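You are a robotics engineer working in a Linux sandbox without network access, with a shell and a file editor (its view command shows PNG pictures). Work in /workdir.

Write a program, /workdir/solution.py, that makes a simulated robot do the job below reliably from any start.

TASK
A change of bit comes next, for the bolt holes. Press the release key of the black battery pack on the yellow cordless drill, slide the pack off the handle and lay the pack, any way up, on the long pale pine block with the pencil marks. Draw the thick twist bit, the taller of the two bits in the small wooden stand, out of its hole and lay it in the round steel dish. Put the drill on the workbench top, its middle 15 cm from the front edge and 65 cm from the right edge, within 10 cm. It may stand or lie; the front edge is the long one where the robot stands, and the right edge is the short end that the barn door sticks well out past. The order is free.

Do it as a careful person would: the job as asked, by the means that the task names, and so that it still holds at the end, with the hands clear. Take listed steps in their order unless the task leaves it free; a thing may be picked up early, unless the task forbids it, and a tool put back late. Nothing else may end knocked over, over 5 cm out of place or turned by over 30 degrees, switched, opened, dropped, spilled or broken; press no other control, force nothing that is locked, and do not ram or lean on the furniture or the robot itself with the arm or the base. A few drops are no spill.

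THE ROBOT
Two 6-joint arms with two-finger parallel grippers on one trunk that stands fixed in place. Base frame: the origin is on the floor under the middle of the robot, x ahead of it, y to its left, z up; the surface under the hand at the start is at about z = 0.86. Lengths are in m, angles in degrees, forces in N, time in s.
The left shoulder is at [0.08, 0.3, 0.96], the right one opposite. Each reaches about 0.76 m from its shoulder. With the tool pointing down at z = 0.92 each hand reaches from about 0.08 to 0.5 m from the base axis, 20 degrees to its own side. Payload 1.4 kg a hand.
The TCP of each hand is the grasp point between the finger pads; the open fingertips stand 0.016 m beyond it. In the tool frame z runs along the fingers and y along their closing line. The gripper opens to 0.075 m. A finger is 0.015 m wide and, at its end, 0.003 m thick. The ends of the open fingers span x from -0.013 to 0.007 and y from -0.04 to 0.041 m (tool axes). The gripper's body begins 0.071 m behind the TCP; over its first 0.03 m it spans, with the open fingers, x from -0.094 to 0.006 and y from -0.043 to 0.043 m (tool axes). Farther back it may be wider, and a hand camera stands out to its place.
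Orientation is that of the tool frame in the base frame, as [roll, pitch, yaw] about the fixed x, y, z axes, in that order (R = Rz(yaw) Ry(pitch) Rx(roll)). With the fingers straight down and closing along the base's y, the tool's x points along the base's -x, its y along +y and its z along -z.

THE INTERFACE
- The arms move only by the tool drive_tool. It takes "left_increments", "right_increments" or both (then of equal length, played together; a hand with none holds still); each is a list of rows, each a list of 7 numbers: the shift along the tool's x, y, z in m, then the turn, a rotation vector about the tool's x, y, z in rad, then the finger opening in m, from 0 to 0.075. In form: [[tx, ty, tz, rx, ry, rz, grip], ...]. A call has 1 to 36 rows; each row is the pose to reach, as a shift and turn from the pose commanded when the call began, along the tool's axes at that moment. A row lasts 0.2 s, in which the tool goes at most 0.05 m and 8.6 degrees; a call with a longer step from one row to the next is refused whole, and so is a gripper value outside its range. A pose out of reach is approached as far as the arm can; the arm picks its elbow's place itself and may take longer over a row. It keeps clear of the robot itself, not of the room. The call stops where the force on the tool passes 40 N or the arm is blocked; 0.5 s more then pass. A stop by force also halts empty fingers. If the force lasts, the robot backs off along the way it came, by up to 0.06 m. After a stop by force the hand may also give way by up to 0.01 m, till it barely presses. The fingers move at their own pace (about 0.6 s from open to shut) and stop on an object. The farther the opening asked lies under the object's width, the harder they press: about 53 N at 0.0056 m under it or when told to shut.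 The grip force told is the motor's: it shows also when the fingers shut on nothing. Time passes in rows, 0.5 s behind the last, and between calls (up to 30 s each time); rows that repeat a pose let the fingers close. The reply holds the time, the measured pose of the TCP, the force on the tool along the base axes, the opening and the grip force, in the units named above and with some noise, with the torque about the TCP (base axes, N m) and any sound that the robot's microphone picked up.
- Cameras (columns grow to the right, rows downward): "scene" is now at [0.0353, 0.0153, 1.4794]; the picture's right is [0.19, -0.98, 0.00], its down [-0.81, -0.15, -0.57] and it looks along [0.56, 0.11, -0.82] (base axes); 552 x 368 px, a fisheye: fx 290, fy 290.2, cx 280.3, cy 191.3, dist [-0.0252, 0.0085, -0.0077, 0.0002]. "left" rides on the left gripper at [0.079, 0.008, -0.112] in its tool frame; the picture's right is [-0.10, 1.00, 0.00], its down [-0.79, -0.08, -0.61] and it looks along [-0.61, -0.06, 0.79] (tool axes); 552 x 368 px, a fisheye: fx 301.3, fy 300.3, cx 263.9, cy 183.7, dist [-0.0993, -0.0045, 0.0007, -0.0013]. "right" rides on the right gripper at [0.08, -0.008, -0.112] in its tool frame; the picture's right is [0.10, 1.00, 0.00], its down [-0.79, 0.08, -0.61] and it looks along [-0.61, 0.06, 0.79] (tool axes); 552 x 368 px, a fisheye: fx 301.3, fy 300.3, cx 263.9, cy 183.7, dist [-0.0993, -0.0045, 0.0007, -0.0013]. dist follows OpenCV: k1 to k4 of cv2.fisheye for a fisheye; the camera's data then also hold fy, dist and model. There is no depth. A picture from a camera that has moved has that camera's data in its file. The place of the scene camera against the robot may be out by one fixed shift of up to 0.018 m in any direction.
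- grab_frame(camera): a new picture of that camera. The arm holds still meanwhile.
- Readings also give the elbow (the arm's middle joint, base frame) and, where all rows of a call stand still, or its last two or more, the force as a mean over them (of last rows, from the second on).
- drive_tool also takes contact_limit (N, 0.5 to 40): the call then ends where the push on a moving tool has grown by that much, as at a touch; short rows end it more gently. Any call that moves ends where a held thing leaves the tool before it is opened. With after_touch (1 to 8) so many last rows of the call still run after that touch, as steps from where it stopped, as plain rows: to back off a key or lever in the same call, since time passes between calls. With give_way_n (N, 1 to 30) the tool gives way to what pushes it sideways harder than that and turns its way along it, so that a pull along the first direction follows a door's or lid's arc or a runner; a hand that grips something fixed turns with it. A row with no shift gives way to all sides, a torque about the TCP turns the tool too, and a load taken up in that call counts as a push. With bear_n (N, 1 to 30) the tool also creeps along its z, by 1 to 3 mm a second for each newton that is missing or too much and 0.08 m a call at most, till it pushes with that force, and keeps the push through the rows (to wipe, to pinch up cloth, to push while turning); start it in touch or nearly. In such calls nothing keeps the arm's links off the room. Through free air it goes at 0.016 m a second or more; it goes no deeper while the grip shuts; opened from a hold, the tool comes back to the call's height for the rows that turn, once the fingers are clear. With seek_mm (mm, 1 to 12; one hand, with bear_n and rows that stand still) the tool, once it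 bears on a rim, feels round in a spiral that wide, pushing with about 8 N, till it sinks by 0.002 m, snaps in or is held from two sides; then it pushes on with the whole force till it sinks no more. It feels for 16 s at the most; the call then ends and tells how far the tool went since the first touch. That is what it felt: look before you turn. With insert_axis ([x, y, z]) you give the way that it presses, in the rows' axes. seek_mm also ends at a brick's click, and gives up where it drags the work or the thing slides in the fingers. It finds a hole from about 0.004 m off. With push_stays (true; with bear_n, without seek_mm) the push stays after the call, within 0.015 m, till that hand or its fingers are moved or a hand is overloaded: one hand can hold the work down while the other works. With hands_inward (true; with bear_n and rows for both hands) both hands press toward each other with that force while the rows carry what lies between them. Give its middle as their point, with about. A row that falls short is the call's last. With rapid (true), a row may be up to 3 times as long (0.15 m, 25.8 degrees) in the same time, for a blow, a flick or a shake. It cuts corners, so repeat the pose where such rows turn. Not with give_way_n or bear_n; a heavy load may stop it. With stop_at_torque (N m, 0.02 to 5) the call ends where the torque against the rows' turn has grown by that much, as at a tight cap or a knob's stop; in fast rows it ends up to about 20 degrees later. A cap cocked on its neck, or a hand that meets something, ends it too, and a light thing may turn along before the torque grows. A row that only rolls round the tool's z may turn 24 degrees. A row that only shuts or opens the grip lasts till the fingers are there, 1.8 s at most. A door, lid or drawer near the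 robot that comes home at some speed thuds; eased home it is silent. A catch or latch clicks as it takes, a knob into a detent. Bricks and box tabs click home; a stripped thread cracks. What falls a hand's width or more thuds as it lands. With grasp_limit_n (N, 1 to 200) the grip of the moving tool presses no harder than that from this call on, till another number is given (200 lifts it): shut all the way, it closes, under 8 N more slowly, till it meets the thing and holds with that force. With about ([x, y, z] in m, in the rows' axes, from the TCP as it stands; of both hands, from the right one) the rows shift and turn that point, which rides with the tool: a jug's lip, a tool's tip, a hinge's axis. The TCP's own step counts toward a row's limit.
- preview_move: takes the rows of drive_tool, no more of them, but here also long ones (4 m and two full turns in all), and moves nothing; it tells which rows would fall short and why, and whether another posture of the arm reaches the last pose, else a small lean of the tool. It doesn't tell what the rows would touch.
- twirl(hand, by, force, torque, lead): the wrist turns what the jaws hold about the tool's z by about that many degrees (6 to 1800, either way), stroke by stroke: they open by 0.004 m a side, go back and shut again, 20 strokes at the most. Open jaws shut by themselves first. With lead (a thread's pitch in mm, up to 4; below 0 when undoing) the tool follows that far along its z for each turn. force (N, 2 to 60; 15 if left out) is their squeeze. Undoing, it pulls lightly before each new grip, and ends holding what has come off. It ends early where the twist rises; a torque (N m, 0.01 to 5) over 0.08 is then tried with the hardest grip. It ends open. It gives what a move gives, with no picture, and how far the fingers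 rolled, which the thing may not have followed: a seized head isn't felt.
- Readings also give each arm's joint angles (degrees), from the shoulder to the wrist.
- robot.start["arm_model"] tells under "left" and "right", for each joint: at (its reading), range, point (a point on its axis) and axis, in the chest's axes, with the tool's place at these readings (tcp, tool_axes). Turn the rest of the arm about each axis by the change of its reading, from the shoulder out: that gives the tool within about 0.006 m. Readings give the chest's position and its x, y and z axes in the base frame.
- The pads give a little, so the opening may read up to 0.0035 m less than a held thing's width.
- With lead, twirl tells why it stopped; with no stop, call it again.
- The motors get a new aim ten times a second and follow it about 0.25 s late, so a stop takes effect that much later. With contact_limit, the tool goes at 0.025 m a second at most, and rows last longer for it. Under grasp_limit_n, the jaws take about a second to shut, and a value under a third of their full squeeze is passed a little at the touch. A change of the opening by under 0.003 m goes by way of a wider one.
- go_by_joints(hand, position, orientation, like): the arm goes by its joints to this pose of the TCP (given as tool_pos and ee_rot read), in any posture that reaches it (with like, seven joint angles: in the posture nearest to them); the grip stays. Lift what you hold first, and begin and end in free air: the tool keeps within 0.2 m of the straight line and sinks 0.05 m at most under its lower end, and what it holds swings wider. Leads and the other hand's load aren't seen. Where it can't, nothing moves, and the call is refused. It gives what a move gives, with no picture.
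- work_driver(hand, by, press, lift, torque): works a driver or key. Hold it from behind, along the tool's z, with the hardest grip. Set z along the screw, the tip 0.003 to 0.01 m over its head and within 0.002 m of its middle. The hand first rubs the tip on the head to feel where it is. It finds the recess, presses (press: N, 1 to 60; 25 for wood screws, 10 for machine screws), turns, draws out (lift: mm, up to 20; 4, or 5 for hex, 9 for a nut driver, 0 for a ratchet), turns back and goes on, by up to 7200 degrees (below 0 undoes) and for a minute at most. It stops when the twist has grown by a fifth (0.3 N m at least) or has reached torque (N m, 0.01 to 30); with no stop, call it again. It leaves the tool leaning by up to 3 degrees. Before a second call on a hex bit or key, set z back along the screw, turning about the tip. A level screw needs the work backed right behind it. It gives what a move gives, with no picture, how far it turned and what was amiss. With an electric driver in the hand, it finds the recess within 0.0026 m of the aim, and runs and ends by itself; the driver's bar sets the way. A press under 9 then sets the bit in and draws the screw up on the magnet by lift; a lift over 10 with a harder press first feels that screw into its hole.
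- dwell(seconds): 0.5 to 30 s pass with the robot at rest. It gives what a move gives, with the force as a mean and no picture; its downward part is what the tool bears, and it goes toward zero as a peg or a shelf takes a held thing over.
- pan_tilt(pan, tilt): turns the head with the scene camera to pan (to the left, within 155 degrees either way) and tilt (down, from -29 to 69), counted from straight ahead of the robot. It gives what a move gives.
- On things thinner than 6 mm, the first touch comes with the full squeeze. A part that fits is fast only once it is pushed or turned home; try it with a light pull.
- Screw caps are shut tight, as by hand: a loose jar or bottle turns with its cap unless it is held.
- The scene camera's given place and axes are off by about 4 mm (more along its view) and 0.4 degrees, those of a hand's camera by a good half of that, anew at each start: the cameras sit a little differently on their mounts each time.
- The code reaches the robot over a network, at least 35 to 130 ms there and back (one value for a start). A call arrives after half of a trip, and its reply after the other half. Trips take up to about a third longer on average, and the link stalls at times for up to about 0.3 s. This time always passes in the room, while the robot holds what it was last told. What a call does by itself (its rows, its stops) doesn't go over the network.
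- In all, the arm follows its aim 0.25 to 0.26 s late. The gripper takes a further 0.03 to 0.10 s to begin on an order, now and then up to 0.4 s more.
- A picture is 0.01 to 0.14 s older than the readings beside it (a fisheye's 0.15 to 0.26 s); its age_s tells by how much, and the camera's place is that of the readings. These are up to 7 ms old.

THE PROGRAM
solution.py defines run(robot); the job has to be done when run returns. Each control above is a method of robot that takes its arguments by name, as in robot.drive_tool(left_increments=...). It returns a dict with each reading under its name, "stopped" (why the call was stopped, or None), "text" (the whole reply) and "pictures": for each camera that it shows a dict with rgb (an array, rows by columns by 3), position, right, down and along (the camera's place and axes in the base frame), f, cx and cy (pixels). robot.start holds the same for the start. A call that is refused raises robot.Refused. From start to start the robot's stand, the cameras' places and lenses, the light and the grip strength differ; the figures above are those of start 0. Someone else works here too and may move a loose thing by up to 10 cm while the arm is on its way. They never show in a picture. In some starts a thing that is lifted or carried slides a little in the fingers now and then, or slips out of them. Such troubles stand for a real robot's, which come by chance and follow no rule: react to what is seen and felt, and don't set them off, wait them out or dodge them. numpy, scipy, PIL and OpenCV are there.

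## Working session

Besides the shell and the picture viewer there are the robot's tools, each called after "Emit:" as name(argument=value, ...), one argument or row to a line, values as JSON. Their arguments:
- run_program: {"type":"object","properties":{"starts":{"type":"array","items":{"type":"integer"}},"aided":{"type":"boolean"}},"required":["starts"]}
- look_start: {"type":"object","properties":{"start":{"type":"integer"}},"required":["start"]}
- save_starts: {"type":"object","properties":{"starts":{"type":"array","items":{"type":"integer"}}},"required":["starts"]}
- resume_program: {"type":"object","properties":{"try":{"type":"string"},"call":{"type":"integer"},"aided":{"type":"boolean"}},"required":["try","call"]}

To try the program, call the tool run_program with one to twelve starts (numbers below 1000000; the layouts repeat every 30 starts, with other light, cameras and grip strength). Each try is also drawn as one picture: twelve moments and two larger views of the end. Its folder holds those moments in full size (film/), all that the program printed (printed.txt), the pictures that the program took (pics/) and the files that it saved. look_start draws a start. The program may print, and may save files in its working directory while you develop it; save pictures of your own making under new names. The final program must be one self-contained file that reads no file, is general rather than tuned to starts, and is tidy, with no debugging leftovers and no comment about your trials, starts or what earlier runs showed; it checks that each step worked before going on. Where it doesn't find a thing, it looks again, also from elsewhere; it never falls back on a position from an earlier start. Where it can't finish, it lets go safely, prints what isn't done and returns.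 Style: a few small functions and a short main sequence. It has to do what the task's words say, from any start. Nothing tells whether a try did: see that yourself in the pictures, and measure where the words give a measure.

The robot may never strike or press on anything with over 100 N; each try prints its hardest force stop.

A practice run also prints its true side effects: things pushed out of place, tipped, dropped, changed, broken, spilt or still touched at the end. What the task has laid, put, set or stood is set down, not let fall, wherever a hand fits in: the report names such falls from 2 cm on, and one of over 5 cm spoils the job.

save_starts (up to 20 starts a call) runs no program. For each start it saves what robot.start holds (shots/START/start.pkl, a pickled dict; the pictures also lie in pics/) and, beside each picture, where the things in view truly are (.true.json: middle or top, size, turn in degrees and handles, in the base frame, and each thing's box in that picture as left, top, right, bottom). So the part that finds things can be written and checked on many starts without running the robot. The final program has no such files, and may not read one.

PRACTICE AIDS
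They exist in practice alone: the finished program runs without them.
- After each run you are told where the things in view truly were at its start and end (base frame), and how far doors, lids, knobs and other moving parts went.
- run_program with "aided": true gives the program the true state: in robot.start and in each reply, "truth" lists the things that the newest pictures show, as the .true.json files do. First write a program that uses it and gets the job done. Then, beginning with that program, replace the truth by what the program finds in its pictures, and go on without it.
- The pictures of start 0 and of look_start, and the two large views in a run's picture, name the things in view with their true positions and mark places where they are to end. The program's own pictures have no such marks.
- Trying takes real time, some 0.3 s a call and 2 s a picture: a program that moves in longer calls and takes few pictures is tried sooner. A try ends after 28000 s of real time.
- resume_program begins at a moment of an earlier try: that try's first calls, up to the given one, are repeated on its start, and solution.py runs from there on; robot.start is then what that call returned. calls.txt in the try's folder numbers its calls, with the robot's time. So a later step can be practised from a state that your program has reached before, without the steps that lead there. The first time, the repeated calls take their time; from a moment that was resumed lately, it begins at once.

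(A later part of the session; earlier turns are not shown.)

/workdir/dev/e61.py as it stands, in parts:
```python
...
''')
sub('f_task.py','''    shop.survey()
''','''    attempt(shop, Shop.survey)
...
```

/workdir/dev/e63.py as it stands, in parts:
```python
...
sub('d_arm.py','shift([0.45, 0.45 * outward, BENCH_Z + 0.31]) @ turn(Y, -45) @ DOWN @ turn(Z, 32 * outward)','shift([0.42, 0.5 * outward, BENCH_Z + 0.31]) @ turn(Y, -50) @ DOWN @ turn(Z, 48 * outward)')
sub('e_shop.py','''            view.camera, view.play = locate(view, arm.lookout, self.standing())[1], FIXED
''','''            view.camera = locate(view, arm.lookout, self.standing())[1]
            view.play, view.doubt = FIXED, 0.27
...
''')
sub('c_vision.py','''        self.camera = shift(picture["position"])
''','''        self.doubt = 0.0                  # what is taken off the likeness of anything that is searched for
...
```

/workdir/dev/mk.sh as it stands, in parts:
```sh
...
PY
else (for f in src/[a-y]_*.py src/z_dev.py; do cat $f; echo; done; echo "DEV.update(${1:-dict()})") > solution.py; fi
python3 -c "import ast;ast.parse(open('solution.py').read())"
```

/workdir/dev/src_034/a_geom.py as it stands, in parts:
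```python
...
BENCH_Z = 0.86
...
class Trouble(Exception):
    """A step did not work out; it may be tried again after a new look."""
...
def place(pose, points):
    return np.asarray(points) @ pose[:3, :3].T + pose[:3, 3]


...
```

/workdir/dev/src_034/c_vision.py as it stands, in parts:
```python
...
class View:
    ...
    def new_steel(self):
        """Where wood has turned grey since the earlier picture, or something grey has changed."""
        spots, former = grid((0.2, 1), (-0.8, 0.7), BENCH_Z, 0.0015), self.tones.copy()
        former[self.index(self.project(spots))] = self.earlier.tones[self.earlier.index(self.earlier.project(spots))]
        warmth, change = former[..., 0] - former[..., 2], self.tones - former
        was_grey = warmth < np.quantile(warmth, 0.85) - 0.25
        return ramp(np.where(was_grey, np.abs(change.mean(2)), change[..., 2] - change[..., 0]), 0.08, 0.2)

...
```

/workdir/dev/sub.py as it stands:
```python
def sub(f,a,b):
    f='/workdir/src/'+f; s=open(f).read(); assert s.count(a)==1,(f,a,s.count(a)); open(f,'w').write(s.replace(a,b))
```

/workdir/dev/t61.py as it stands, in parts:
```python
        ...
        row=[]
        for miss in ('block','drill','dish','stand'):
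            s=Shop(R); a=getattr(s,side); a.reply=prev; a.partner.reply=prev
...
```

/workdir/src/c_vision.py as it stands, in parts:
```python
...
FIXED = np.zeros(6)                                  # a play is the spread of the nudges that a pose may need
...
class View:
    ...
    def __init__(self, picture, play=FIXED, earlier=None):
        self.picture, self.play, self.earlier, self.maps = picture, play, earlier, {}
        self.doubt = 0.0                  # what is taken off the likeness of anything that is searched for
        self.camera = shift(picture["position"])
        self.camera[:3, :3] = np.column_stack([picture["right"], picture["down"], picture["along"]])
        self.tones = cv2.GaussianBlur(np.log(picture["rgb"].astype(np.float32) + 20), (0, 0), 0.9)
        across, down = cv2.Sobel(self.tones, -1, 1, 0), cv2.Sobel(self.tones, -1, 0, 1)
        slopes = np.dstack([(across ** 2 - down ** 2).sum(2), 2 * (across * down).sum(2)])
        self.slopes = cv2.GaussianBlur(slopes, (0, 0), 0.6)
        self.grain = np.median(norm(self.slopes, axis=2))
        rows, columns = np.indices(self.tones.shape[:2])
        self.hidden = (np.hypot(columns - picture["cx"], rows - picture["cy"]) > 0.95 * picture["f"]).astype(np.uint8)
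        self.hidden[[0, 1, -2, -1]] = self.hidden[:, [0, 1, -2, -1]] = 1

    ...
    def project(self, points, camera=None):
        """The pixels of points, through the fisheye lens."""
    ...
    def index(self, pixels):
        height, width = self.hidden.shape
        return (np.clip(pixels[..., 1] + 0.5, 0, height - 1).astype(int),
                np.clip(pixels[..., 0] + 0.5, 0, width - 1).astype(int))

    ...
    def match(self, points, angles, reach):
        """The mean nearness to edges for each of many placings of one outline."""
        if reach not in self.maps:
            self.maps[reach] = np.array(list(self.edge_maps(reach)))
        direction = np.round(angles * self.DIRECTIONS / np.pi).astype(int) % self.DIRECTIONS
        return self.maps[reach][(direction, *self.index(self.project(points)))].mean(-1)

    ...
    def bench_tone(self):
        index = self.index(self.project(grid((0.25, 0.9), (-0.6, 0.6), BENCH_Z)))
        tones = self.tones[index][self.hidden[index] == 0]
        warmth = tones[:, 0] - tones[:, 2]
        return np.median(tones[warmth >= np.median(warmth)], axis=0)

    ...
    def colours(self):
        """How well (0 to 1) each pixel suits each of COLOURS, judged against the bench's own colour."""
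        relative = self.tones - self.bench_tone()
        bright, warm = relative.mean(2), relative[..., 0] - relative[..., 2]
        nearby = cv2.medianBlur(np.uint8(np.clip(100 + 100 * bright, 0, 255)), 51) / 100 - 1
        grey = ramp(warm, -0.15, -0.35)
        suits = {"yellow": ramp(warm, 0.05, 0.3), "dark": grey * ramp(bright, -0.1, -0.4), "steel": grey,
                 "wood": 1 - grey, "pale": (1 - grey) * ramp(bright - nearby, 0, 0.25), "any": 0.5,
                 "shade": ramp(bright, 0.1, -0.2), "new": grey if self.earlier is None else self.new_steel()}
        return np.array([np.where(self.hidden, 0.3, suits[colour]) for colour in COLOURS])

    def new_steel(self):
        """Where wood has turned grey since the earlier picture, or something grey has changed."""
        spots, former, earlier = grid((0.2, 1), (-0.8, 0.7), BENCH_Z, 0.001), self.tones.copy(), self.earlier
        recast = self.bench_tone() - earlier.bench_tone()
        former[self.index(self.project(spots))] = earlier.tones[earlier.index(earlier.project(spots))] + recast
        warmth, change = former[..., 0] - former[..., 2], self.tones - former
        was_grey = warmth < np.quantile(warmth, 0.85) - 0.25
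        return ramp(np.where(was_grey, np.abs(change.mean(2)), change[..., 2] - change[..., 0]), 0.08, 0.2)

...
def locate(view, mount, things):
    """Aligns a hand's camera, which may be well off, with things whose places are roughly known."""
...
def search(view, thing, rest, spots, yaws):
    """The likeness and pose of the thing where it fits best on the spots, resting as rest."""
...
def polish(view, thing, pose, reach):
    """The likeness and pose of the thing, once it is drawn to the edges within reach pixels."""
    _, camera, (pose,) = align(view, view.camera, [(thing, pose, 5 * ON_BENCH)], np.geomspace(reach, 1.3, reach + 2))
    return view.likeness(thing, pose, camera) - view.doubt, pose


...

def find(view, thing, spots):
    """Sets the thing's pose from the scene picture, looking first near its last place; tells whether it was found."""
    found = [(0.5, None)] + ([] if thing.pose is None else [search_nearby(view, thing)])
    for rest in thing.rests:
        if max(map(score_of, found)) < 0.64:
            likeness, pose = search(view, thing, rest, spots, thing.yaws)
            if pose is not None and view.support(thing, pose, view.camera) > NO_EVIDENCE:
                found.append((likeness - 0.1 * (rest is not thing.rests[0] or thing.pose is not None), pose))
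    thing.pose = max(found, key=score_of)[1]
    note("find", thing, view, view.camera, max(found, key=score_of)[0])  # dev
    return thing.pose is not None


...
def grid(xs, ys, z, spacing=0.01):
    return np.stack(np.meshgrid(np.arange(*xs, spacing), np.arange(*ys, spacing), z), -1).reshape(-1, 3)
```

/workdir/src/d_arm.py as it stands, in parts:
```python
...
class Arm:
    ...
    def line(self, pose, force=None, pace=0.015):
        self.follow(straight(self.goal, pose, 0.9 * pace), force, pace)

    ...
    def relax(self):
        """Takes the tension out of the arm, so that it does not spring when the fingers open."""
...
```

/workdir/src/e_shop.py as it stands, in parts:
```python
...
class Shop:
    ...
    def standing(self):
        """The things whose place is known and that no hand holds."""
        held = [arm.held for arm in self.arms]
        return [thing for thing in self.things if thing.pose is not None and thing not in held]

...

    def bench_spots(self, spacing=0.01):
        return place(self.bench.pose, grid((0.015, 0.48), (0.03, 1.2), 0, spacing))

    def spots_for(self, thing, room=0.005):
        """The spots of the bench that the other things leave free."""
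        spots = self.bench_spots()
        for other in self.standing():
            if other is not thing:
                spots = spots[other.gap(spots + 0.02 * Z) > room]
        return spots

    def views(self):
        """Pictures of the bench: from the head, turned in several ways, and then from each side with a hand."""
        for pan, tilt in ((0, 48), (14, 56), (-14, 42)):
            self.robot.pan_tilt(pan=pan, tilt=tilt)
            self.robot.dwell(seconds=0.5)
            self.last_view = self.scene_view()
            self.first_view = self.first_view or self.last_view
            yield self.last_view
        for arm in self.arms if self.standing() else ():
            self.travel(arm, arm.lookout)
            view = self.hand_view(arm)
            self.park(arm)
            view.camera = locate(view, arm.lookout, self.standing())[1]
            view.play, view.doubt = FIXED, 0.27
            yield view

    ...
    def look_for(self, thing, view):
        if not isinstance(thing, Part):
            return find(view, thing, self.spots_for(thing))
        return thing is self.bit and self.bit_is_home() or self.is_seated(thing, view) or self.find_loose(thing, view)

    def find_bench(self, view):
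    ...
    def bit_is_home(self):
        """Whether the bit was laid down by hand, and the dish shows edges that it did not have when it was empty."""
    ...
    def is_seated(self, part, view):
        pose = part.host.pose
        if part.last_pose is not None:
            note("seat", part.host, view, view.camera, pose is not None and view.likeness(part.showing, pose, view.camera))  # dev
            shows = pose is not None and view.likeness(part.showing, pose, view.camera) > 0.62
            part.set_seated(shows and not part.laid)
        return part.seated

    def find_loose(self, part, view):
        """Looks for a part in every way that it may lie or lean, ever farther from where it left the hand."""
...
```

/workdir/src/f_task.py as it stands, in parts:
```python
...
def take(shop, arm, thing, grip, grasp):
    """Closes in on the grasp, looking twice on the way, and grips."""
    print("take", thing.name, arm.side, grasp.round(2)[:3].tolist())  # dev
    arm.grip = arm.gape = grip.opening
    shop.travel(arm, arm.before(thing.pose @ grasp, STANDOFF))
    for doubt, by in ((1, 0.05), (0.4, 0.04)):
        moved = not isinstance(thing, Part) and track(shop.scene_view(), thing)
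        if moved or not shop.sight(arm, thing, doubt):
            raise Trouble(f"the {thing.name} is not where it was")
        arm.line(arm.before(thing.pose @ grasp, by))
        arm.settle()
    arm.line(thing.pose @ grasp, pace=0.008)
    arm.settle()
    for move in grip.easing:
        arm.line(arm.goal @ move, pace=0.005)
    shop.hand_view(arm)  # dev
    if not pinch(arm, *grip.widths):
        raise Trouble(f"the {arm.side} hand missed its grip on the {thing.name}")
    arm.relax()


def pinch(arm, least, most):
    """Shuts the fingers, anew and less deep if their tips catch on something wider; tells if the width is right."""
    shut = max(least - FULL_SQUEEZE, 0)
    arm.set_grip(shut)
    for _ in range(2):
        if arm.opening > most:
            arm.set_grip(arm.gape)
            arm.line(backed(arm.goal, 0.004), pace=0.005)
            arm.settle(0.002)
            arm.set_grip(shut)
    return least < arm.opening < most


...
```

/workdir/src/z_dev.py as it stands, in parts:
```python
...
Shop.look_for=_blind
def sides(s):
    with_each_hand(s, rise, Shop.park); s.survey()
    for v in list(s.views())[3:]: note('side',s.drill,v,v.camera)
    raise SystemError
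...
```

```bash
cd /workdir; f(){ grep -v "find \(pine\|bit stand\|bench\|dish\|drill\)\|filled\|seat " | sed 's/ f\[0 0 0\]//; s/  */ /g; s/\b0\.\([0-9]\)/.\1/g' | cut -c1-140; }; grep -B11 -A3 -m1 "passed its limit" runs/037_start19/trace.txt | f; grep -o " B\[[^]]*\]\|find thick bit \[.*" runs/037_start29/trace.txt | f | tail -5
cd dev; python3 - <<'EOF'
from sub import sub
sub('c_vision.py','''        nearby = cv2.medianBlur(np.uint8(np.clip(100 + 100 * bright, 0, 255)), 51) / 100 - 1
''','''        window = 2 * int(16 / max(self.camera[2, 3] - BENCH_Z, 0.25)) + 1
        nearby = cv2.medianBlur(np.uint8(np.clip(100 + 100 * bright, 0, 255)), window) / 100 - 1
''')
EOF
sed -i "s/for miss in ('block','drill','dish','stand')/for miss in ('block','stand')/" t61.py; python3 t61.py 0; python3 -c "
import pickle
L=pickle.load(open('/workdir/runs/035_start0/log.pkl','rb'))
print([round(e['rep']['pictures']['scene']['position'][2],3) for e in L[1:] if e.get('call')=='grab_frame' and 'scene' in e['rep']['pictures']])"
```

```text
#87 t213 r [.366 -.027 .972] e[0 -3 1][0 0 0] F[-4 -2 -1] o34.0
[28] sight thick bit [.356 .045 .865] [90. -0. -0.] .34 [ 8 -12 6][ .8 -.3 -.6]
#90 t218 r [.357 .014 .924] e[1 1 6][1 -1 0] F[1 -1 2] o34.0
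#91 t219 r [.356 .013 .919] e[0 0 1][0 0 0] F[1 -1 1] o34.0
[29] sight thick bit [.356 .055 .866] [91. -0. -0.] .37 [ 0 -1 0][-.3 .2 -.1]
#94 t223 r [.355 .026 .909] e[-1 -2 -1][0 0 0] F[-1 -2 1] o34.0
#95 t225 r [.355 .044 .884] e[-1 -4 8][0 0 0] F[-3 -6 4] o33.8
#96 t226 r [.355 .045 .883] e[-1 -4 7][0 0 -1] F[-5 -8 7] o33.8
#97 t227 r [.355 .045 .883] e[-1 -3 7][0 0 -1] F[-2 -4 8] o33.8
#98 t228 r [.355 .045 .883] e[-1 -3 7][0 0 -1] F[-2 -8 8] o33.7
#99 t230 r [.354 .046 .883] e[-1 -9 17][-1 0 -1] F[-6 -11 12] o33.7
#102 t232 r [.36 .047 .884] e[4 -8 18][-1 -1 -1] F[1 0 2] o0.0 !stopped in row 2 (right hand): the force on the tool passed its limit at 40 
Setback: stopped in row 2 (right hand): the force on the tool passed its limit at 40 N (the readings are from after the stop); the commanded
#103 t233 r [.36 .047 .884] e[0 0 0][0 0 0] F[0 -1 1] o0.0
#104 t234 r [.361 .049 .885] e[1 2 1][0 0 0] F[1 1 1] o34.0
find thick bit [ .38 -.016 .865] [89. 13. 13.] .67 .27 .25
find thick bit [ .384 -.027 .865] [89. 11. 11.] .67 .41 .27
find thick bit [ .317 -.051 .865] [90. -1. -1.] .67 .23 .07
find thick bit [ .373 -.002 .865] [89. 11. 11.] .68 .44 .10
find thick bit [.396 .027 .865] [90. 11. 11.] .66 .27 .10
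0 left block 411mm L0.79 S0.47 | stand none
0 right block 6mm L1.08 S0.64 | stand 499mm L0.65 S0.27
5 left block 1mm L0.81 S0.58 | stand 276mm L0.65 S0.28
5 right block 4mm L1.22 S0.74 | stand 1mm L0.81 S0.47
7 left block 3mm L0.77 S0.59 | stand 193mm L0.71 S0.36
7 right block 5mm L1.25 S0.76 | stand 269mm L0.76 S0.43
[np.float64(1.491), np.float64(1.491), np.float64(1.478), np.float64(1.5)]
```

```bash
cd /workdir; grep -o " B\[[^]]*\]\|\[[0-9]*\] find thick bit .*" runs/037_start18/trace.txt | sed 's/  */ /g; s/\b0\.\([0-9]\)/.\1/g' | grep -B1 find | head -8;  grep -o "\[[0-9]*\] find thick bit .*" runs/037_start29/trace.txt | sed 's/  */ /g; s/\b0\.\([0-9]\)/.\1/g' | head -6
```

```text
 B[530 23 865 175 90]
[17] find thick bit 
[18] find thick bit [ .524 -.032 .865] [90. 4. 4.] .88 .87 .77
--
 B[537 -255 891 171 86]
[28] find thick bit [ .55 -.278 .865] [ 11. 122. 122.] .67
[40] find thick bit [ .548 -.277 .865] [ 12. 121. 121.] .64
[47] find thick bit [ .555 -.266 .865] [ 17. 119. 119.] .63
[16] find thick bit 
[17] find thick bit [ .516 -.063 .865] [ 40. 102. 102.] .73 .21 .11
[25] find thick bit 
[26] find thick bit [.573 .012 .865] [89. 12. 12.] .76 .50 .39
[35] find thick bit 
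[36] find thick bit [.583 .004 .865] [89. 11. 11.] .69 .10 .08
```

```bash
cd /workdir/dev && cat > e64.py <<'EOF'
from sub import sub
sub('c_vision.py','''        window = 2 * int(16 / max(self.camera[2, 3] - BENCH_Z, 0.25)) + 1
''','')
sub('c_vision.py','window) / 100','51) / 100')
sub('c_vision.py','''        self.doubt = 0.0                  # what is taken off the likeness of anything that is searched for
''','')
sub('c_vision.py',' - view.doubt, pose',', pose')
sub('c_vision.py','''        spots, former, earlier = grid((0.2, 1), (-0.8, 0.7), BENCH_Z, 0.001), self.tones.copy(), self.earlier
        recast = self.bench_tone() - earlier.bench_tone()
        former[self.index(self.project(spots))] = earlier.tones[earlier.index(earlier.project(spots))] + recast
''','''        spots, former = grid((0.2, 1), (-0.8, 0.7), BENCH_Z, 0.0015), self.tones.copy()
        former[self.index(self.project(spots))] = self.earlier.tones[self.earlier.index(self.earlier.project(spots))]
''')
sub('c_vision.py','''def find(view, thing, spots):
    """Sets the thing's pose from the scene picture, looking first near its last place; tells whether it was found."""
    found = [(0.5, None)]''','''def find(view, thing, spots, enough=0.5):
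    """Sets the thing's pose from the picture, looking first near its last place; tells whether it was found."""
    found = [(enough, None)]''')
sub('c_vision.py','if max(map(score_of, found)) < 0.64:','if max(map(score_of, found)) < enough + 0.14:')
sub('e_shop.py','''            view.camera = locate(view, arm.lookout, self.standing())[1]
            view.play, view.doubt = FIXED, 0.27
''','''            view.camera, view.play = locate(view, arm.lookout, self.standing())[1], FIXED
''')
sub('e_shop.py','''        if not isinstance(thing, Part):
            return find(view, thing, self.spots_for(thing))
        return thing is self.bit and self.bit_is_home() or self.is_seated(thing, view) or self.find_loose(thing, view)
''','''        """Tells whether the thing is found. A hand's flat view has to be more convincing, and cannot tell a bit."""
        from_head = view is self.last_view
        if thing is self.bit:
            return from_head and (self.bit_is_home() or self.is_seated(thing, view) or self.find_loose(thing, view))
        if thing is self.pack:
            return self.is_seated(thing, view) or self.find_loose(thing, view)
        return find(view, thing, self.spots_for(thing), 0.5 if from_head else 0.8)
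''')
EOF
python3 e64.py; cd ..; diff -r dev/src_034 src | grep -c '^[<>]'; awk 'length>120 && !/# dev$/{print FILENAME":"FNR": "length}' src/[a-f]*.py; dev/mk.sh "dict(blind=['dish'],bit=[(.2,.26)],pack=[(.13,.2)])"
```

```text
110
```

```bash
cd /workdir; sed -n '223,305p' runs/036_start15/trace.txt | grep -o " P\[[^]]*\]\|^best.*\|thud" | tr '\n' ' ' | sed 's/  */ /g' | cut -c1-900
```

```text
best lay the pack down 25.2 P[393 266 938 153 1] P[399 266 937 153 1] P[404 265 917 153 2] best pick up the pack 11.9 P[405 265 916 161 2] P[381 267 952 161 2] best lay the pack down -inf best lay the pack down 24.5 P[403 262 934 157 10] P[406 263 933 157 10] P[421 262 920 157 6] P[420 263 916 163 1] best pick up the pack 11.9 P[396 264 954 163 3] best lay the pack down -inf best lay the pack down 24.8 P[399 259 938 160 13] P[402 259 936 160 13] P[407 259 924 160 12] P[64 205 113 -123 32] thud P[-24 210 71 -114 90] 
```

```bash
cd /workdir/dev && cat > e65.py <<'EOF'
from sub import sub
sub('e_shop.py','''    def bench_spots(self, spacing=0.01):
        return place(self.bench.pose, grid((0.015, 0.48), (0.03, 1.2), 0, spacing))
''','''    def bench_spots(self, spacing=0.01, border=0.015):
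        return place(self.bench.pose, grid((border, 0.48), (2 * border, 1.2), 0, spacing))
''')
sub('e_shop.py','''        """The spots of the bench that the other things leave free."""
        spots = self.bench_spots()
''','''        """The spots of the bench that have this much room from its edges and from the other things."""
        spots = self.bench_spots(border=room + 0.01)
''')
sub('z_dev.py','''def sides(s):
''','''def failing(s):
    global set_down
    sd=_STATE.setdefault('sd',[set_down]) if 0 else _SD; n=[1]
    def f(arm):
        if n and n.pop(): raise Trouble('dev refuses')
        sd(arm)
    set_down=f
    si=s.sight; m=[1]
    def g(arm,thing,doubt=1.0):
        if thing is s.dish and m and m.pop(): raise Trouble('dev refuses dish')
        return si(arm,thing,doubt)
    s.sight=g
_SD=set_down
def sides(s):
''')
EOF
python3 e65.py; cd ..; dev/mk.sh "dict(init=failing)"
```

```text
(no output)
```

Emit:
run_program(
  starts=[15,16,28,17],
  aided=true,
)

```text
start 15: the program ran to its end; ended at 306 s after 170 calls; force stops 0; side effects: none; picture: runs/038_start15/film.png
truly, at the start (base frame, m): cordless drill middle [0.72, 0.125, 0.918], turned -180.0 degrees; black battery pack middle [0.72, 0.249, 0.924], turned -180.0 degrees; pine test block middle [0.51, 0.39, 0.879], turned -90.0 degrees; 3/8 inch twist bit middle [0.58, -0.062, 0.933], turned 180.0 degrees; steel parts dish middle [0.535, -0.259, 0.88], turned 180.0 degrees; workbench top top [0.695, 0.39, 0.86], turned -180.0 degrees; bit stand middle [0.58, -0.11, 0.877], turned -90.0 degrees; 1/8 inch pilot bit middle [0.58, -0.11, 0.915], turned 180.0 degrees; hex bolt middle [0.682, -0.288, 0.888], turned -163.0 degrees; hex bolt middle [0.702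, -0.223, 0.866], turned -109.0 degrees; hex bolt middle [0.703, -0.171, 0.866], turned 83.0 degrees; hex bolt middle [0.702, -0.104, 0.866], turned -143.0 degrees; flat washer middle [0.778, -0.161, 0.861], turned -125.0 degrees; hex nut middle [0.774, -0.122, 0.864], turned -111.0 degrees; flat washer middle [0.804, -0.189, 0.861], turned -136.0 degrees; black battery pack release key middle [0.72, 0.227, 0.97], turned to -0.0 degrees (shut 0.0, open 9.0)
truly, at the end (base frame, m): cordless drill middle [0.536, 0.13, 0.918], turned 175.0 degrees; black battery pack middle [0.501, 0.381, 0.954], turned 180.0 degrees; pine test block middle [0.51, 0.39, 0.879], turned -90.0 degrees; 3/8 inch twist bit middle [0.533, -0.253, 0.89], turned -139.0 degrees; steel parts dish middle [0.534, -0.259, 0.88], turned -180.0 degrees; workbench top top [0.695, 0.39, 0.86], turned -180.0 degrees; black battery pack release key middle [0.501, 0.358, 0.999], turned to -0.0 degrees (shut 0.0, open 9.0)
truly, parts that move: black battery pack release key turns from 0 (shut) to 9 (open) degrees: -0 at the start, -0 to 9 on the way, -0 at the end; drill gear slider slides from 0 (shut) to 12 (open) mm: -0 at the start, -0 to -0 on the way, -0 at the end; drill clutch collar turns from 0 (shut) to 240 (open) degrees: 0 at the start, 0 to 0 on the way, 0 at the end; drill chuck turns from 0 (shut) to 360 (open) degrees: 0 at the start, 0 to 0 on the way, -0 at the end; chuck sleeve turns from 0 (shut) to 180 (open) degrees: 0 at the start, 0 to 0 on the way, 0 at the end; drill direction switch slides from -5 (shut) to 5 (open) mm: 5 at the start, 5 to 5 on the way, 5 at the end; drill trigger slides from 0 (shut) to 9 (open) mm: -0 at the start, -0 to -0 on the way, -0 at the end
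Setback: dev refuses dish
Setback: dev refuses
All done.

start 16: the program ran to its end; ended at 426 s after 229 calls; force stops 1, the hardest at 40 N; side effects: none; picture: runs/038_start16/film.png
truly, at the start (base frame, m): cordless drill middle [0.67, 0.075, 0.918], turned -180.0 degrees; black battery pack middle [0.67, 0.199, 0.924], turned -180.0 degrees; pine test block middle [0.46, 0.34, 0.879], turned -90.0 degrees; 3/8 inch twist bit middle [0.53, -0.112, 0.933], turned 180.0 degrees; steel parts dish middle [0.485, -0.309, 0.88], turned 180.0 degrees; workbench top top [0.645, 0.34, 0.86], turned -180.0 degrees; bit stand middle [0.53, -0.16, 0.877], turned -90.0 degrees; 1/8 inch pilot bit middle [0.53, -0.16, 0.915], turned 180.0 degrees; black battery pack release key middle [0.67, 0.177, 0.97], turned to -0.0 degrees (shut 0.0, open 9.0); hex bolt middle [0.632, -0.338, 0.888], turned -163.0 degrees; drill trigger middle [0.67, 0.062, 0.935], slid to -0.0 (shut 0.0, open 0.009); drill direction switch middle [0.665, 0.039, 0.923], slid to 0.005 (shut -0.005, open 0.005); hex bolt middle [0.652, -0.273, 0.866], turned -109.0 degrees; hex bolt middle [0.653, -0.221, 0.866], turned 83.0 degrees; drill clutch collar middle [0.67, 0.003, 0.992], turned to 0.0 degrees (shut 0.0, open 240.0); hex bolt middle [0.652, -0.154, 0.866], turned -143.0 degrees
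truly, at the end (base frame, m): cordless drill middle [0.518, 0.072, 0.918], turned 169.0 degrees; black battery pack middle [0.448, 0.332, 0.954], turned 167.0 degrees; pine test block middle [0.46, 0.34, 0.879], turned -90.0 degrees; 3/8 inch twist bit middle [0.489, -0.312, 0.886], turned -180.0 degrees; steel parts dish middle [0.482, -0.306, 0.88], turned -180.0 degrees; workbench top top [0.645, 0.34, 0.86], turned -180.0 degrees; black battery pack release key middle [0.443, 0.309, 0.999], turned to -0.0 degrees (shut 0.0, open 9.0)
truly, parts that move: black battery pack release key turns from 0 (shut) to 9 (open) degrees: -0 at the start, -0 to 9 on the way, -0 at the end; drill trigger slides from 0 (shut) to 9 (open) mm: -0 at the start, -0 to -0 on the way, -0 at the end; drill direction switch slides from -5 (shut) to 5 (open) mm: 5 at the start, 5 to 5 on the way, 5 at the end; drill clutch collar turns from 0 (shut) to 240 (open) degrees: 0 at the start, 0 to 0 on the way, 0 at the end; drill gear slider slides from 0 (shut) to 12 (open) mm: -0 at the start, -0 to -0 on the way, -0 at the end; drill chuck turns from 0 (shut) to 360 (open) degrees: 0 at the start, 0 to 0 on the way, -0 at the end; chuck sleeve turns from 0 (shut) to 180 (open) degrees: 0 at the start, 0 to 0 on the way, 0 at the end
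Setback: dev refuses dish
Setback: dev refuses
Setback: the thick bit is not where it was
Setback: stopped in row 1 (right hand): the force on the tool passed its limit at 40 N (the readings are from after the stop); the commanded pose is now the measured one
Setback: the right hand missed its grip on the thick bit
All done.

start 28: the program ran to its end; ended at 306 s after 171 calls; force stops 0; side effects: none; picture: runs/038_start28/film.png
truly, at the start (base frame, m): cordless drill middle [0.62, -0.025, 0.918], turned -180.0 degrees; black battery pack middle [0.62, 0.099, 0.924], turned -180.0 degrees; pine test block middle [0.41, 0.24, 0.879], turned -90.0 degrees; 3/8 inch twist bit middle [0.48, -0.212, 0.933], turned 180.0 degrees; steel parts dish middle [0.435, -0.409, 0.88], turned 180.0 degrees; workbench top top [0.595, 0.24, 0.86], turned -180.0 degrees; bit stand middle [0.48, -0.26, 0.877], turned -90.0 degrees; 9/16 inch spanner middle [0.665, 0.395, 0.864], turned -172.0 degrees; hex bolt middle [0.603, -0.321, 0.866], turned 83.0 degrees; hex bolt middle [0.602, -0.254, 0.866], turned -143.0 degrees; hex bolt middle [0.582, -0.438, 0.888], turned -163.0 degrees; hex nut middle [0.651, -0.344, 0.864], turned -134.0 degrees; lag screw middle [0.718, 0.327, 0.866], turned -93.0 degrees; drill gear slider middle [0.62, -0.133, 0.916], slid to -0.0 (shut 0.0, open 0.012); lag screw middle [0.718, 0.297, 0.866], turned -91.0 degrees; hex nut middle [0.668, -0.369, 0.864], turned -157.0 degrees
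truly, at the end (base frame, m): cordless drill middle [0.463, -0.039, 0.918], turned 167.0 degrees; black battery pack middle [0.405, 0.232, 0.954], turned 165.0 degrees; pine test block middle [0.41, 0.24, 0.879], turned -90.0 degrees; 3/8 inch twist bit middle [0.427, -0.413, 0.886], turned -68.0 degrees; steel parts dish middle [0.435, -0.409, 0.88], turned -179.0 degrees; workbench top top [0.595, 0.24, 0.86], turned -180.0 degrees; black battery pack release key middle [0.399, 0.21, 0.999], turned to -0.0 degrees (shut 0.0, open 9.0); 1/8 inch pilot bit middle [0.478, -0.26, 0.915], turned -179.0 degrees; bit stand middle [0.478, -0.26, 0.877], turned -89.0 degrees; safety goggles middle [0.42, 0.84, 0.897], turned -80.0 degrees; hex bolt middle [0.582, -0.438, 0.888], turned -163.0 degrees
truly, parts that move: drill gear slider slides from 0 (shut) to 12 (open) mm: -0 at the start, -0 to -0 on the way, -0 at the end; drill clutch collar turns from 0 (shut) to 240 (open) degrees: 0 at the start, 0 to 0 on the way, 0 at the end; black battery pack release key turns from 0 (shut) to 9 (open) degrees: -0 at the start, -0 to 9 on the way, -0 at the end; drill chuck turns from 0 (shut) to 360 (open) degrees: 0 at the start, 0 to 0 on the way, 0 at the end; chuck sleeve turns from 0 (shut) to 180 (open) degrees: 0 at the start, 0 to 0 on the way, 0 at the end; drill direction switch slides from -5 (shut) to 5 (open) mm: 5 at the start, 5 to 5 on the way, 5 at the end; drill trigger slides from 0 (shut) to 9 (open) mm: -0 at the start, -0 to -0 on the way, -0 at the end
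Setback: dev refuses dish
Setback: dev refuses
All done.

start 17: the program ran to its end; ended at 406 s after 222 calls; force stops 0; side effects: none; picture: runs/038_start17/film.png
truly, at the start (base frame, m): cordless drill middle [0.72, 0.075, 0.918], turned -180.0 degrees; black battery pack middle [0.72, 0.199, 0.924], turned -180.0 degrees; pine test block middle [0.51, 0.34, 0.879], turned -90.0 degrees; 3/8 inch twist bit middle [0.58, -0.112, 0.933], turned 180.0 degrees; steel parts dish middle [0.535, -0.309, 0.88], turned 180.0 degrees; workbench top top [0.695, 0.34, 0.86], turned -180.0 degrees; bit stand middle [0.58, -0.16, 0.877], turned -90.0 degrees; 1/8 inch pilot bit middle [0.58, -0.16, 0.915], turned 180.0 degrees; hex bolt middle [0.682, -0.338, 0.888], turned -163.0 degrees; hex bolt middle [0.702, -0.273, 0.866], turned -109.0 degrees; hex bolt middle [0.703, -0.221, 0.866], turned 83.0 degrees; hex bolt middle [0.702, -0.154, 0.866], turned -143.0 degrees; hex nut middle [0.738, -0.332, 0.864], turned 180.0 degrees; hex nut middle [0.751, -0.244, 0.864], turned -134.0 degrees; hex nut middle [0.768, -0.269, 0.864], turned -157.0 degrees; flat washer middle [0.786, -0.322, 0.861], turned -169.0 degrees
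truly, at the end (base frame, m): cordless drill middle [0.532, 0.062, 0.918], turned 169.0 degrees; black battery pack middle [0.495, 0.321, 0.954], turned 166.0 degrees; pine test block middle [0.51, 0.34, 0.879], turned -90.0 degrees; 3/8 inch twist bit middle [0.54, -0.312, 0.886], turned -174.0 degrees; steel parts dish middle [0.533, -0.307, 0.88], turned 179.0 degrees; workbench top top [0.695, 0.34, 0.86], turned -180.0 degrees; black battery pack release key middle [0.49, 0.298, 0.999], turned to -0.0 degrees (shut 0.0, open 9.0)
truly, parts that move: black battery pack release key turns from 0 (shut) to 9 (open) degrees: -0 at the start, -0 to 9 on the way, -0 at the end; drill gear slider slides from 0 (shut) to 12 (open) mm: -0 at the start, -0 to -0 on the way, -0 at the end; drill clutch collar turns from 0 (shut) to 240 (open) degrees: 0 at the start, 0 to 0 on the way, 0 at the end; drill chuck turns from 0 (shut) to 360 (open) degrees: 0 at the start, 0 to 0 on the way, 0 at the end; chuck sleeve turns from 0 (shut) to 180 (open) degrees: 0 at the start, 0 to 0 on the way, 0 at the end; drill direction switch slides from -5 (shut) to 5 (open) mm: 5 at the start, 5 to 5 on the way, 5 at the end; drill trigger slides from 0 (shut) to 9 (open) mm: -0 at the start, -0 to -0 on the way, -0 at the end
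Setback: dev refuses dish
Setback: dev refuses
Setback: stopped in row 11 (left hand): the held thing left the tool; the commanded pose is now the measured one
All done.
```

```bash
cd /workdir; f(){ grep -v "find \(pine\|bit stand\|bench\|dish\|drill\)\|filled\|seat " | sed 's/ f\[0 0 0\]//; s/  */ /g; s/\b0\.\([0-9]\)/.\1/g' | cut -c1-150; }; grep -B5 -m1 "left the tool" runs/038_start17/trace.txt | f; grep -m1 click runs/038_start17/trace.txt | f; echo; grep -B12 -m1 "passed its limit" runs/038_start16/trace.txt | f; grep -o " B\[[^]]*\]" runs/038_start16/trace.txt | sed -n 7,9p
```

```text
#141 t253 l [.55 .183 .975] e[0 1 1][0 0 0] f[0 0 4] F[0 0 -5] o49.2
#142 t255 l [.55 .182 .976] e[0 0 1][0 0 0] f[0 0 6] F[-3 2 -10] o49.2
#143 t256 l [.55 .183 .977] e[1 1 1][0 0 0] f[0 0 8] F[0 0 -9] o49.2
#144 t258 l [.551 .184 .978] e[1 1 1][0 0 0] f[0 0 10] F[-2 1 -14] o49.2
#145 t259 l [.549 .184 .995] e[0 2 17][0 -2 0] f[0 1 12] F[-1 0 -8] o49.2 P[547 183 941 172 2] ! ['heard: pop']
#146 t262 l [.556 .183 1.085] e[6 -3 11][-1 -6 0] f[0 0 6] F[2 -1 1] o35.9 D[530 62 918 171 1] P[549 184 924 171 1] !stopped in row 11 (left hand): th
#117 t216 l [.549 .181 .973] e[0 1 1][0 -1 0] F[-5 1 0] o49.2 ! ['heard: click']

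take thick bit right [[.13, .97, .22, -.0], [-.48, .26, -.84, .01], [-.87, -.0, .5, -.01]]
#49 t117 r [.396 -.15 .968] e[-1 -2 1][0 1 0] F[-1 -3 -1] o33.6
[24] sight thick bit [ .44 -.163 .869] [89. 37. 35.] .34 [-4 0 2][ 0. -.3 .2]
#52 t122 r [.411 -.154 .927] e[0 0 4][0 -1 0] F[-1 1 2] o33.6
#53 t123 r [.41 -.154 .922] e[0 0 -1][0 0 0] F[-1 0 1] o33.6
[25] sight thick bit [ .446 -.168 .864] [85. 34. 35.] .28 [-2 0 2][.6 .5 .4]
#56 t127 r [.419 -.159 .908] e[0 -2 0][0 0 0] F[2 0 2] o33.6
#57 t129 r [.434 -.162 .886] e[-6 3 12][0 0 1] F[-9 -2 8] o33.6
#58 t130 r [.434 -.163 .886] e[-6 3 11][0 0 1] F[-11 0 15] o33.6
#59 t131 r [.434 -.163 .886] e[-5 2 11][0 0 1] F[-11 1 14] o33.6
#60 t132 r [.434 -.163 .886] e[-5 2 11][1 0 1] F[-8 2 16] o33.6
#61 t133 r [.435 -.164 .885] e[-11 4 21][1 1 1] F[-15 2 22] o34.0
#64 t135 r [.437 -.164 .886] e[-9 4 22][1 1 1] F[1 0 1] o26.0 B[451 -158 865 44 90] !stopped in row 1 (right hand): the force on the tool passed its l
 B[440 -157 884 -95 88]
 B[441 -157 865 44 90]
 B[451 -158 865 44 90]
```

```bash
cd /workdir && python3 - <<'EOF'
import glob,re
for f in sorted(glob.glob('runs/0[123]*_start*/trace.txt')):
    if int(f[5:8])<18: continue
    L=open(f).read().split('\n'); z0=None
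    for i,l in enumerate(L):
        m=re.match(r'#\d+ t\d+ l \[ *([\d.]+) +([-\d.]+) +([\d.]+) *\] e\[(.*?)\]\[(.*?)\] f\[(.*?)\].* o([\d.]+)',l)
        if not m: continue
        if m[6]=='0 0 0' and 44<float(m[7])<52 and float(m[3])<1: z0=float(m[3])
        if z0 and m[6]=='0 0 6' and float(m[3])>1.01:
            p=re.search(r' P\[(.*?)\]',l); pre=re.search(r' f\[(.*?)\]',L[i-1])
            if p: 
                P=list(map(int,p[1].split())); print(f[5:-10].replace('_start','/'),'z0',z0,'up',round((float(m[3])-z0)*1000),'slip',round((float(m[3])-z0)*1000)-(P[2]-924),'tilt',P[4],'e',m[4],'|',m[5],'F',pre and pre[1].split()[-1])
            z0=None
EOF
```

```text
018/10 z0 0.971 up 102 slip 2 tilt 1 e -10 2 2 | 1 1 0 F 13
018/11 z0 0.974 up 103 slip 1 tilt 1 e -10 -1 4 | 0 1 0 F 13
018/23 z0 0.975 up 102 slip 2 tilt 1 e -8 6 2 | 1 1 0 F 16
018/6 z0 0.973 up 101 slip 0 tilt 1 e -9 2 1 | 0 1 0 F 12
018/7 z0 0.973 up 104 slip 2 tilt 1 e -9 1 4 | 0 1 0 F 14
018/9 z0 0.97 up 104 slip 2 tilt 1 e -9 0 4 | 0 1 0 F 13
020/0 z0 0.976 up 61 slip 1 tilt 1 e -1 2 4 | 0 0 0 F 16
020/1 z0 0.976 up 55 slip 2 tilt 1 e -1 0 4 | 0 -1 0 F 12
020/5 z0 0.971 up 85 slip 2 tilt 1 e -6 4 5 | 0 0 0 F 12
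024/0 z0 0.974 up 102 slip 2 tilt 1 e -10 2 2 | 0 1 0 F 14
024/1 z0 0.974 up 102 slip 2 tilt 1 e -9 1 2 | 0 1 0 F 14
024/2 z0 0.97 up 99 slip 2 tilt 1 e -11 2 0 | 0 2 0 F 16
024/5 z0 0.972 up 104 slip 2 tilt 1 e -8 5 4 | 1 1 0 F 14
025/11 z0 0.973 up 102 slip 2 tilt 1 e -11 1 2 | 0 1 0 F 14
025/3 z0 0.974 up 101 slip 2 tilt 2 e -12 1 1 | 0 2 0 F 14
025/4 z0 0.975 up 103 slip 103 tilt 1 e 6 -3 3 | -1 -7 0 F 13
025/4 z0 0.975 up 103 slip 2 tilt 1 e -9 3 3 | 1 1 0 F 14
025/8 z0 0.972 up 101 slip 0 tilt 1 e -9 6 2 | 0 1 0 F 14
025/8 z0 0.996 up 37 slip -30 tilt 3 e -7 2 -8 | 0 3 0 F 0
033/12 z0 0.973 up 102 slip 1 tilt 1 e -9 -1 3 | 0 1 0 F 13
033/12 z0 0.963 up 70 slip 10 tilt 1 e -8 -3 7 | -1 1 0 F None
033/13 z0 0.971 up 102 slip 1 tilt 1 e -9 2 3 | 0 1 0 F 14
033/13 z0 0.96 up 71 slip 5 tilt 1 e -4 -1 7 | 0 0 0 F None
033/24 z0 0.974 up 102 slip 1 tilt 1 e -9 4 2 | 0 1 0 F 11
033/24 z0 0.966 up 52 slip 9 tilt 0 e -9 -1 -9 | 0 4 0 F None
036/15 z0 0.972 up 98 slip 2 tilt 2 e -13 0 -2 | 0 2 0 F 14
036/16 z0 0.974 up 103 slip 1 tilt 1 e -9 2 3 | 0 1 0 F 16
036/28 z0 0.975 up 102 slip 1 tilt 1 e -8 6 2 | 1 1 0 F 13
037/19 z0 0.975 up 101 slip 0 tilt 1 e -10 3 1 | 1 1 0 F 14
037/29 z0 0.967 up 101 slip 2 tilt 1 e -9 7 0 | 1 1 0 F 12
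037/29 z0 0.976 up 45 slip -30 tilt 1 e -2 1 -3 | 0 1 0 F 0
037/29 z0 0.989 up 41 slip -12 tilt 4 e -7 1 6 | 0 1 0 F None
038/15 z0 0.974 up 102 slip 2 tilt 1 e -10 -1 2 | 0 1 0 F 15
038/16 z0 0.975 up 102 slip 0 tilt 1 e -10 1 2 | 0 1 0 F 12
038/17 z0 0.974 up 111 slip 111 tilt 1 e 6 -3 11 | -1 -6 0 F 12
038/17 z0 0.973 up 102 slip 1 tilt 1 e -8 1 3 | 0 1 0 F 14
038/28 z0 0.975 up 102 slip 1 tilt 1 e -8 7 2 | 1 1 0 F 13
```

```bash
cd /workdir/dev && cat > e66.py <<'EOF'
from sub import sub
sub('f_task.py','''    for move in grip.easing:
        arm.line(arm.goal @ move, pace=0.005)
''','''    if grip.easing:
        ease_on(arm, grip.easing)
''')
sub('f_task.py','''def pinch(arm, least, most):
''','''def ease_on(arm, moves):
    """Works the open fingers on by small moves, and leaves them barely touching."""
    for move in moves:
        arm.line(arm.goal @ move, pace=0.005)
    arm.relax()


def pinch(arm, least, most):
''')
EOF
python3 e66.py; cd ..; dev/mk.sh "dict(bit=[(.05,.075)],skip=['move_drill','move_pack'])"
```

```text
(no output)
```

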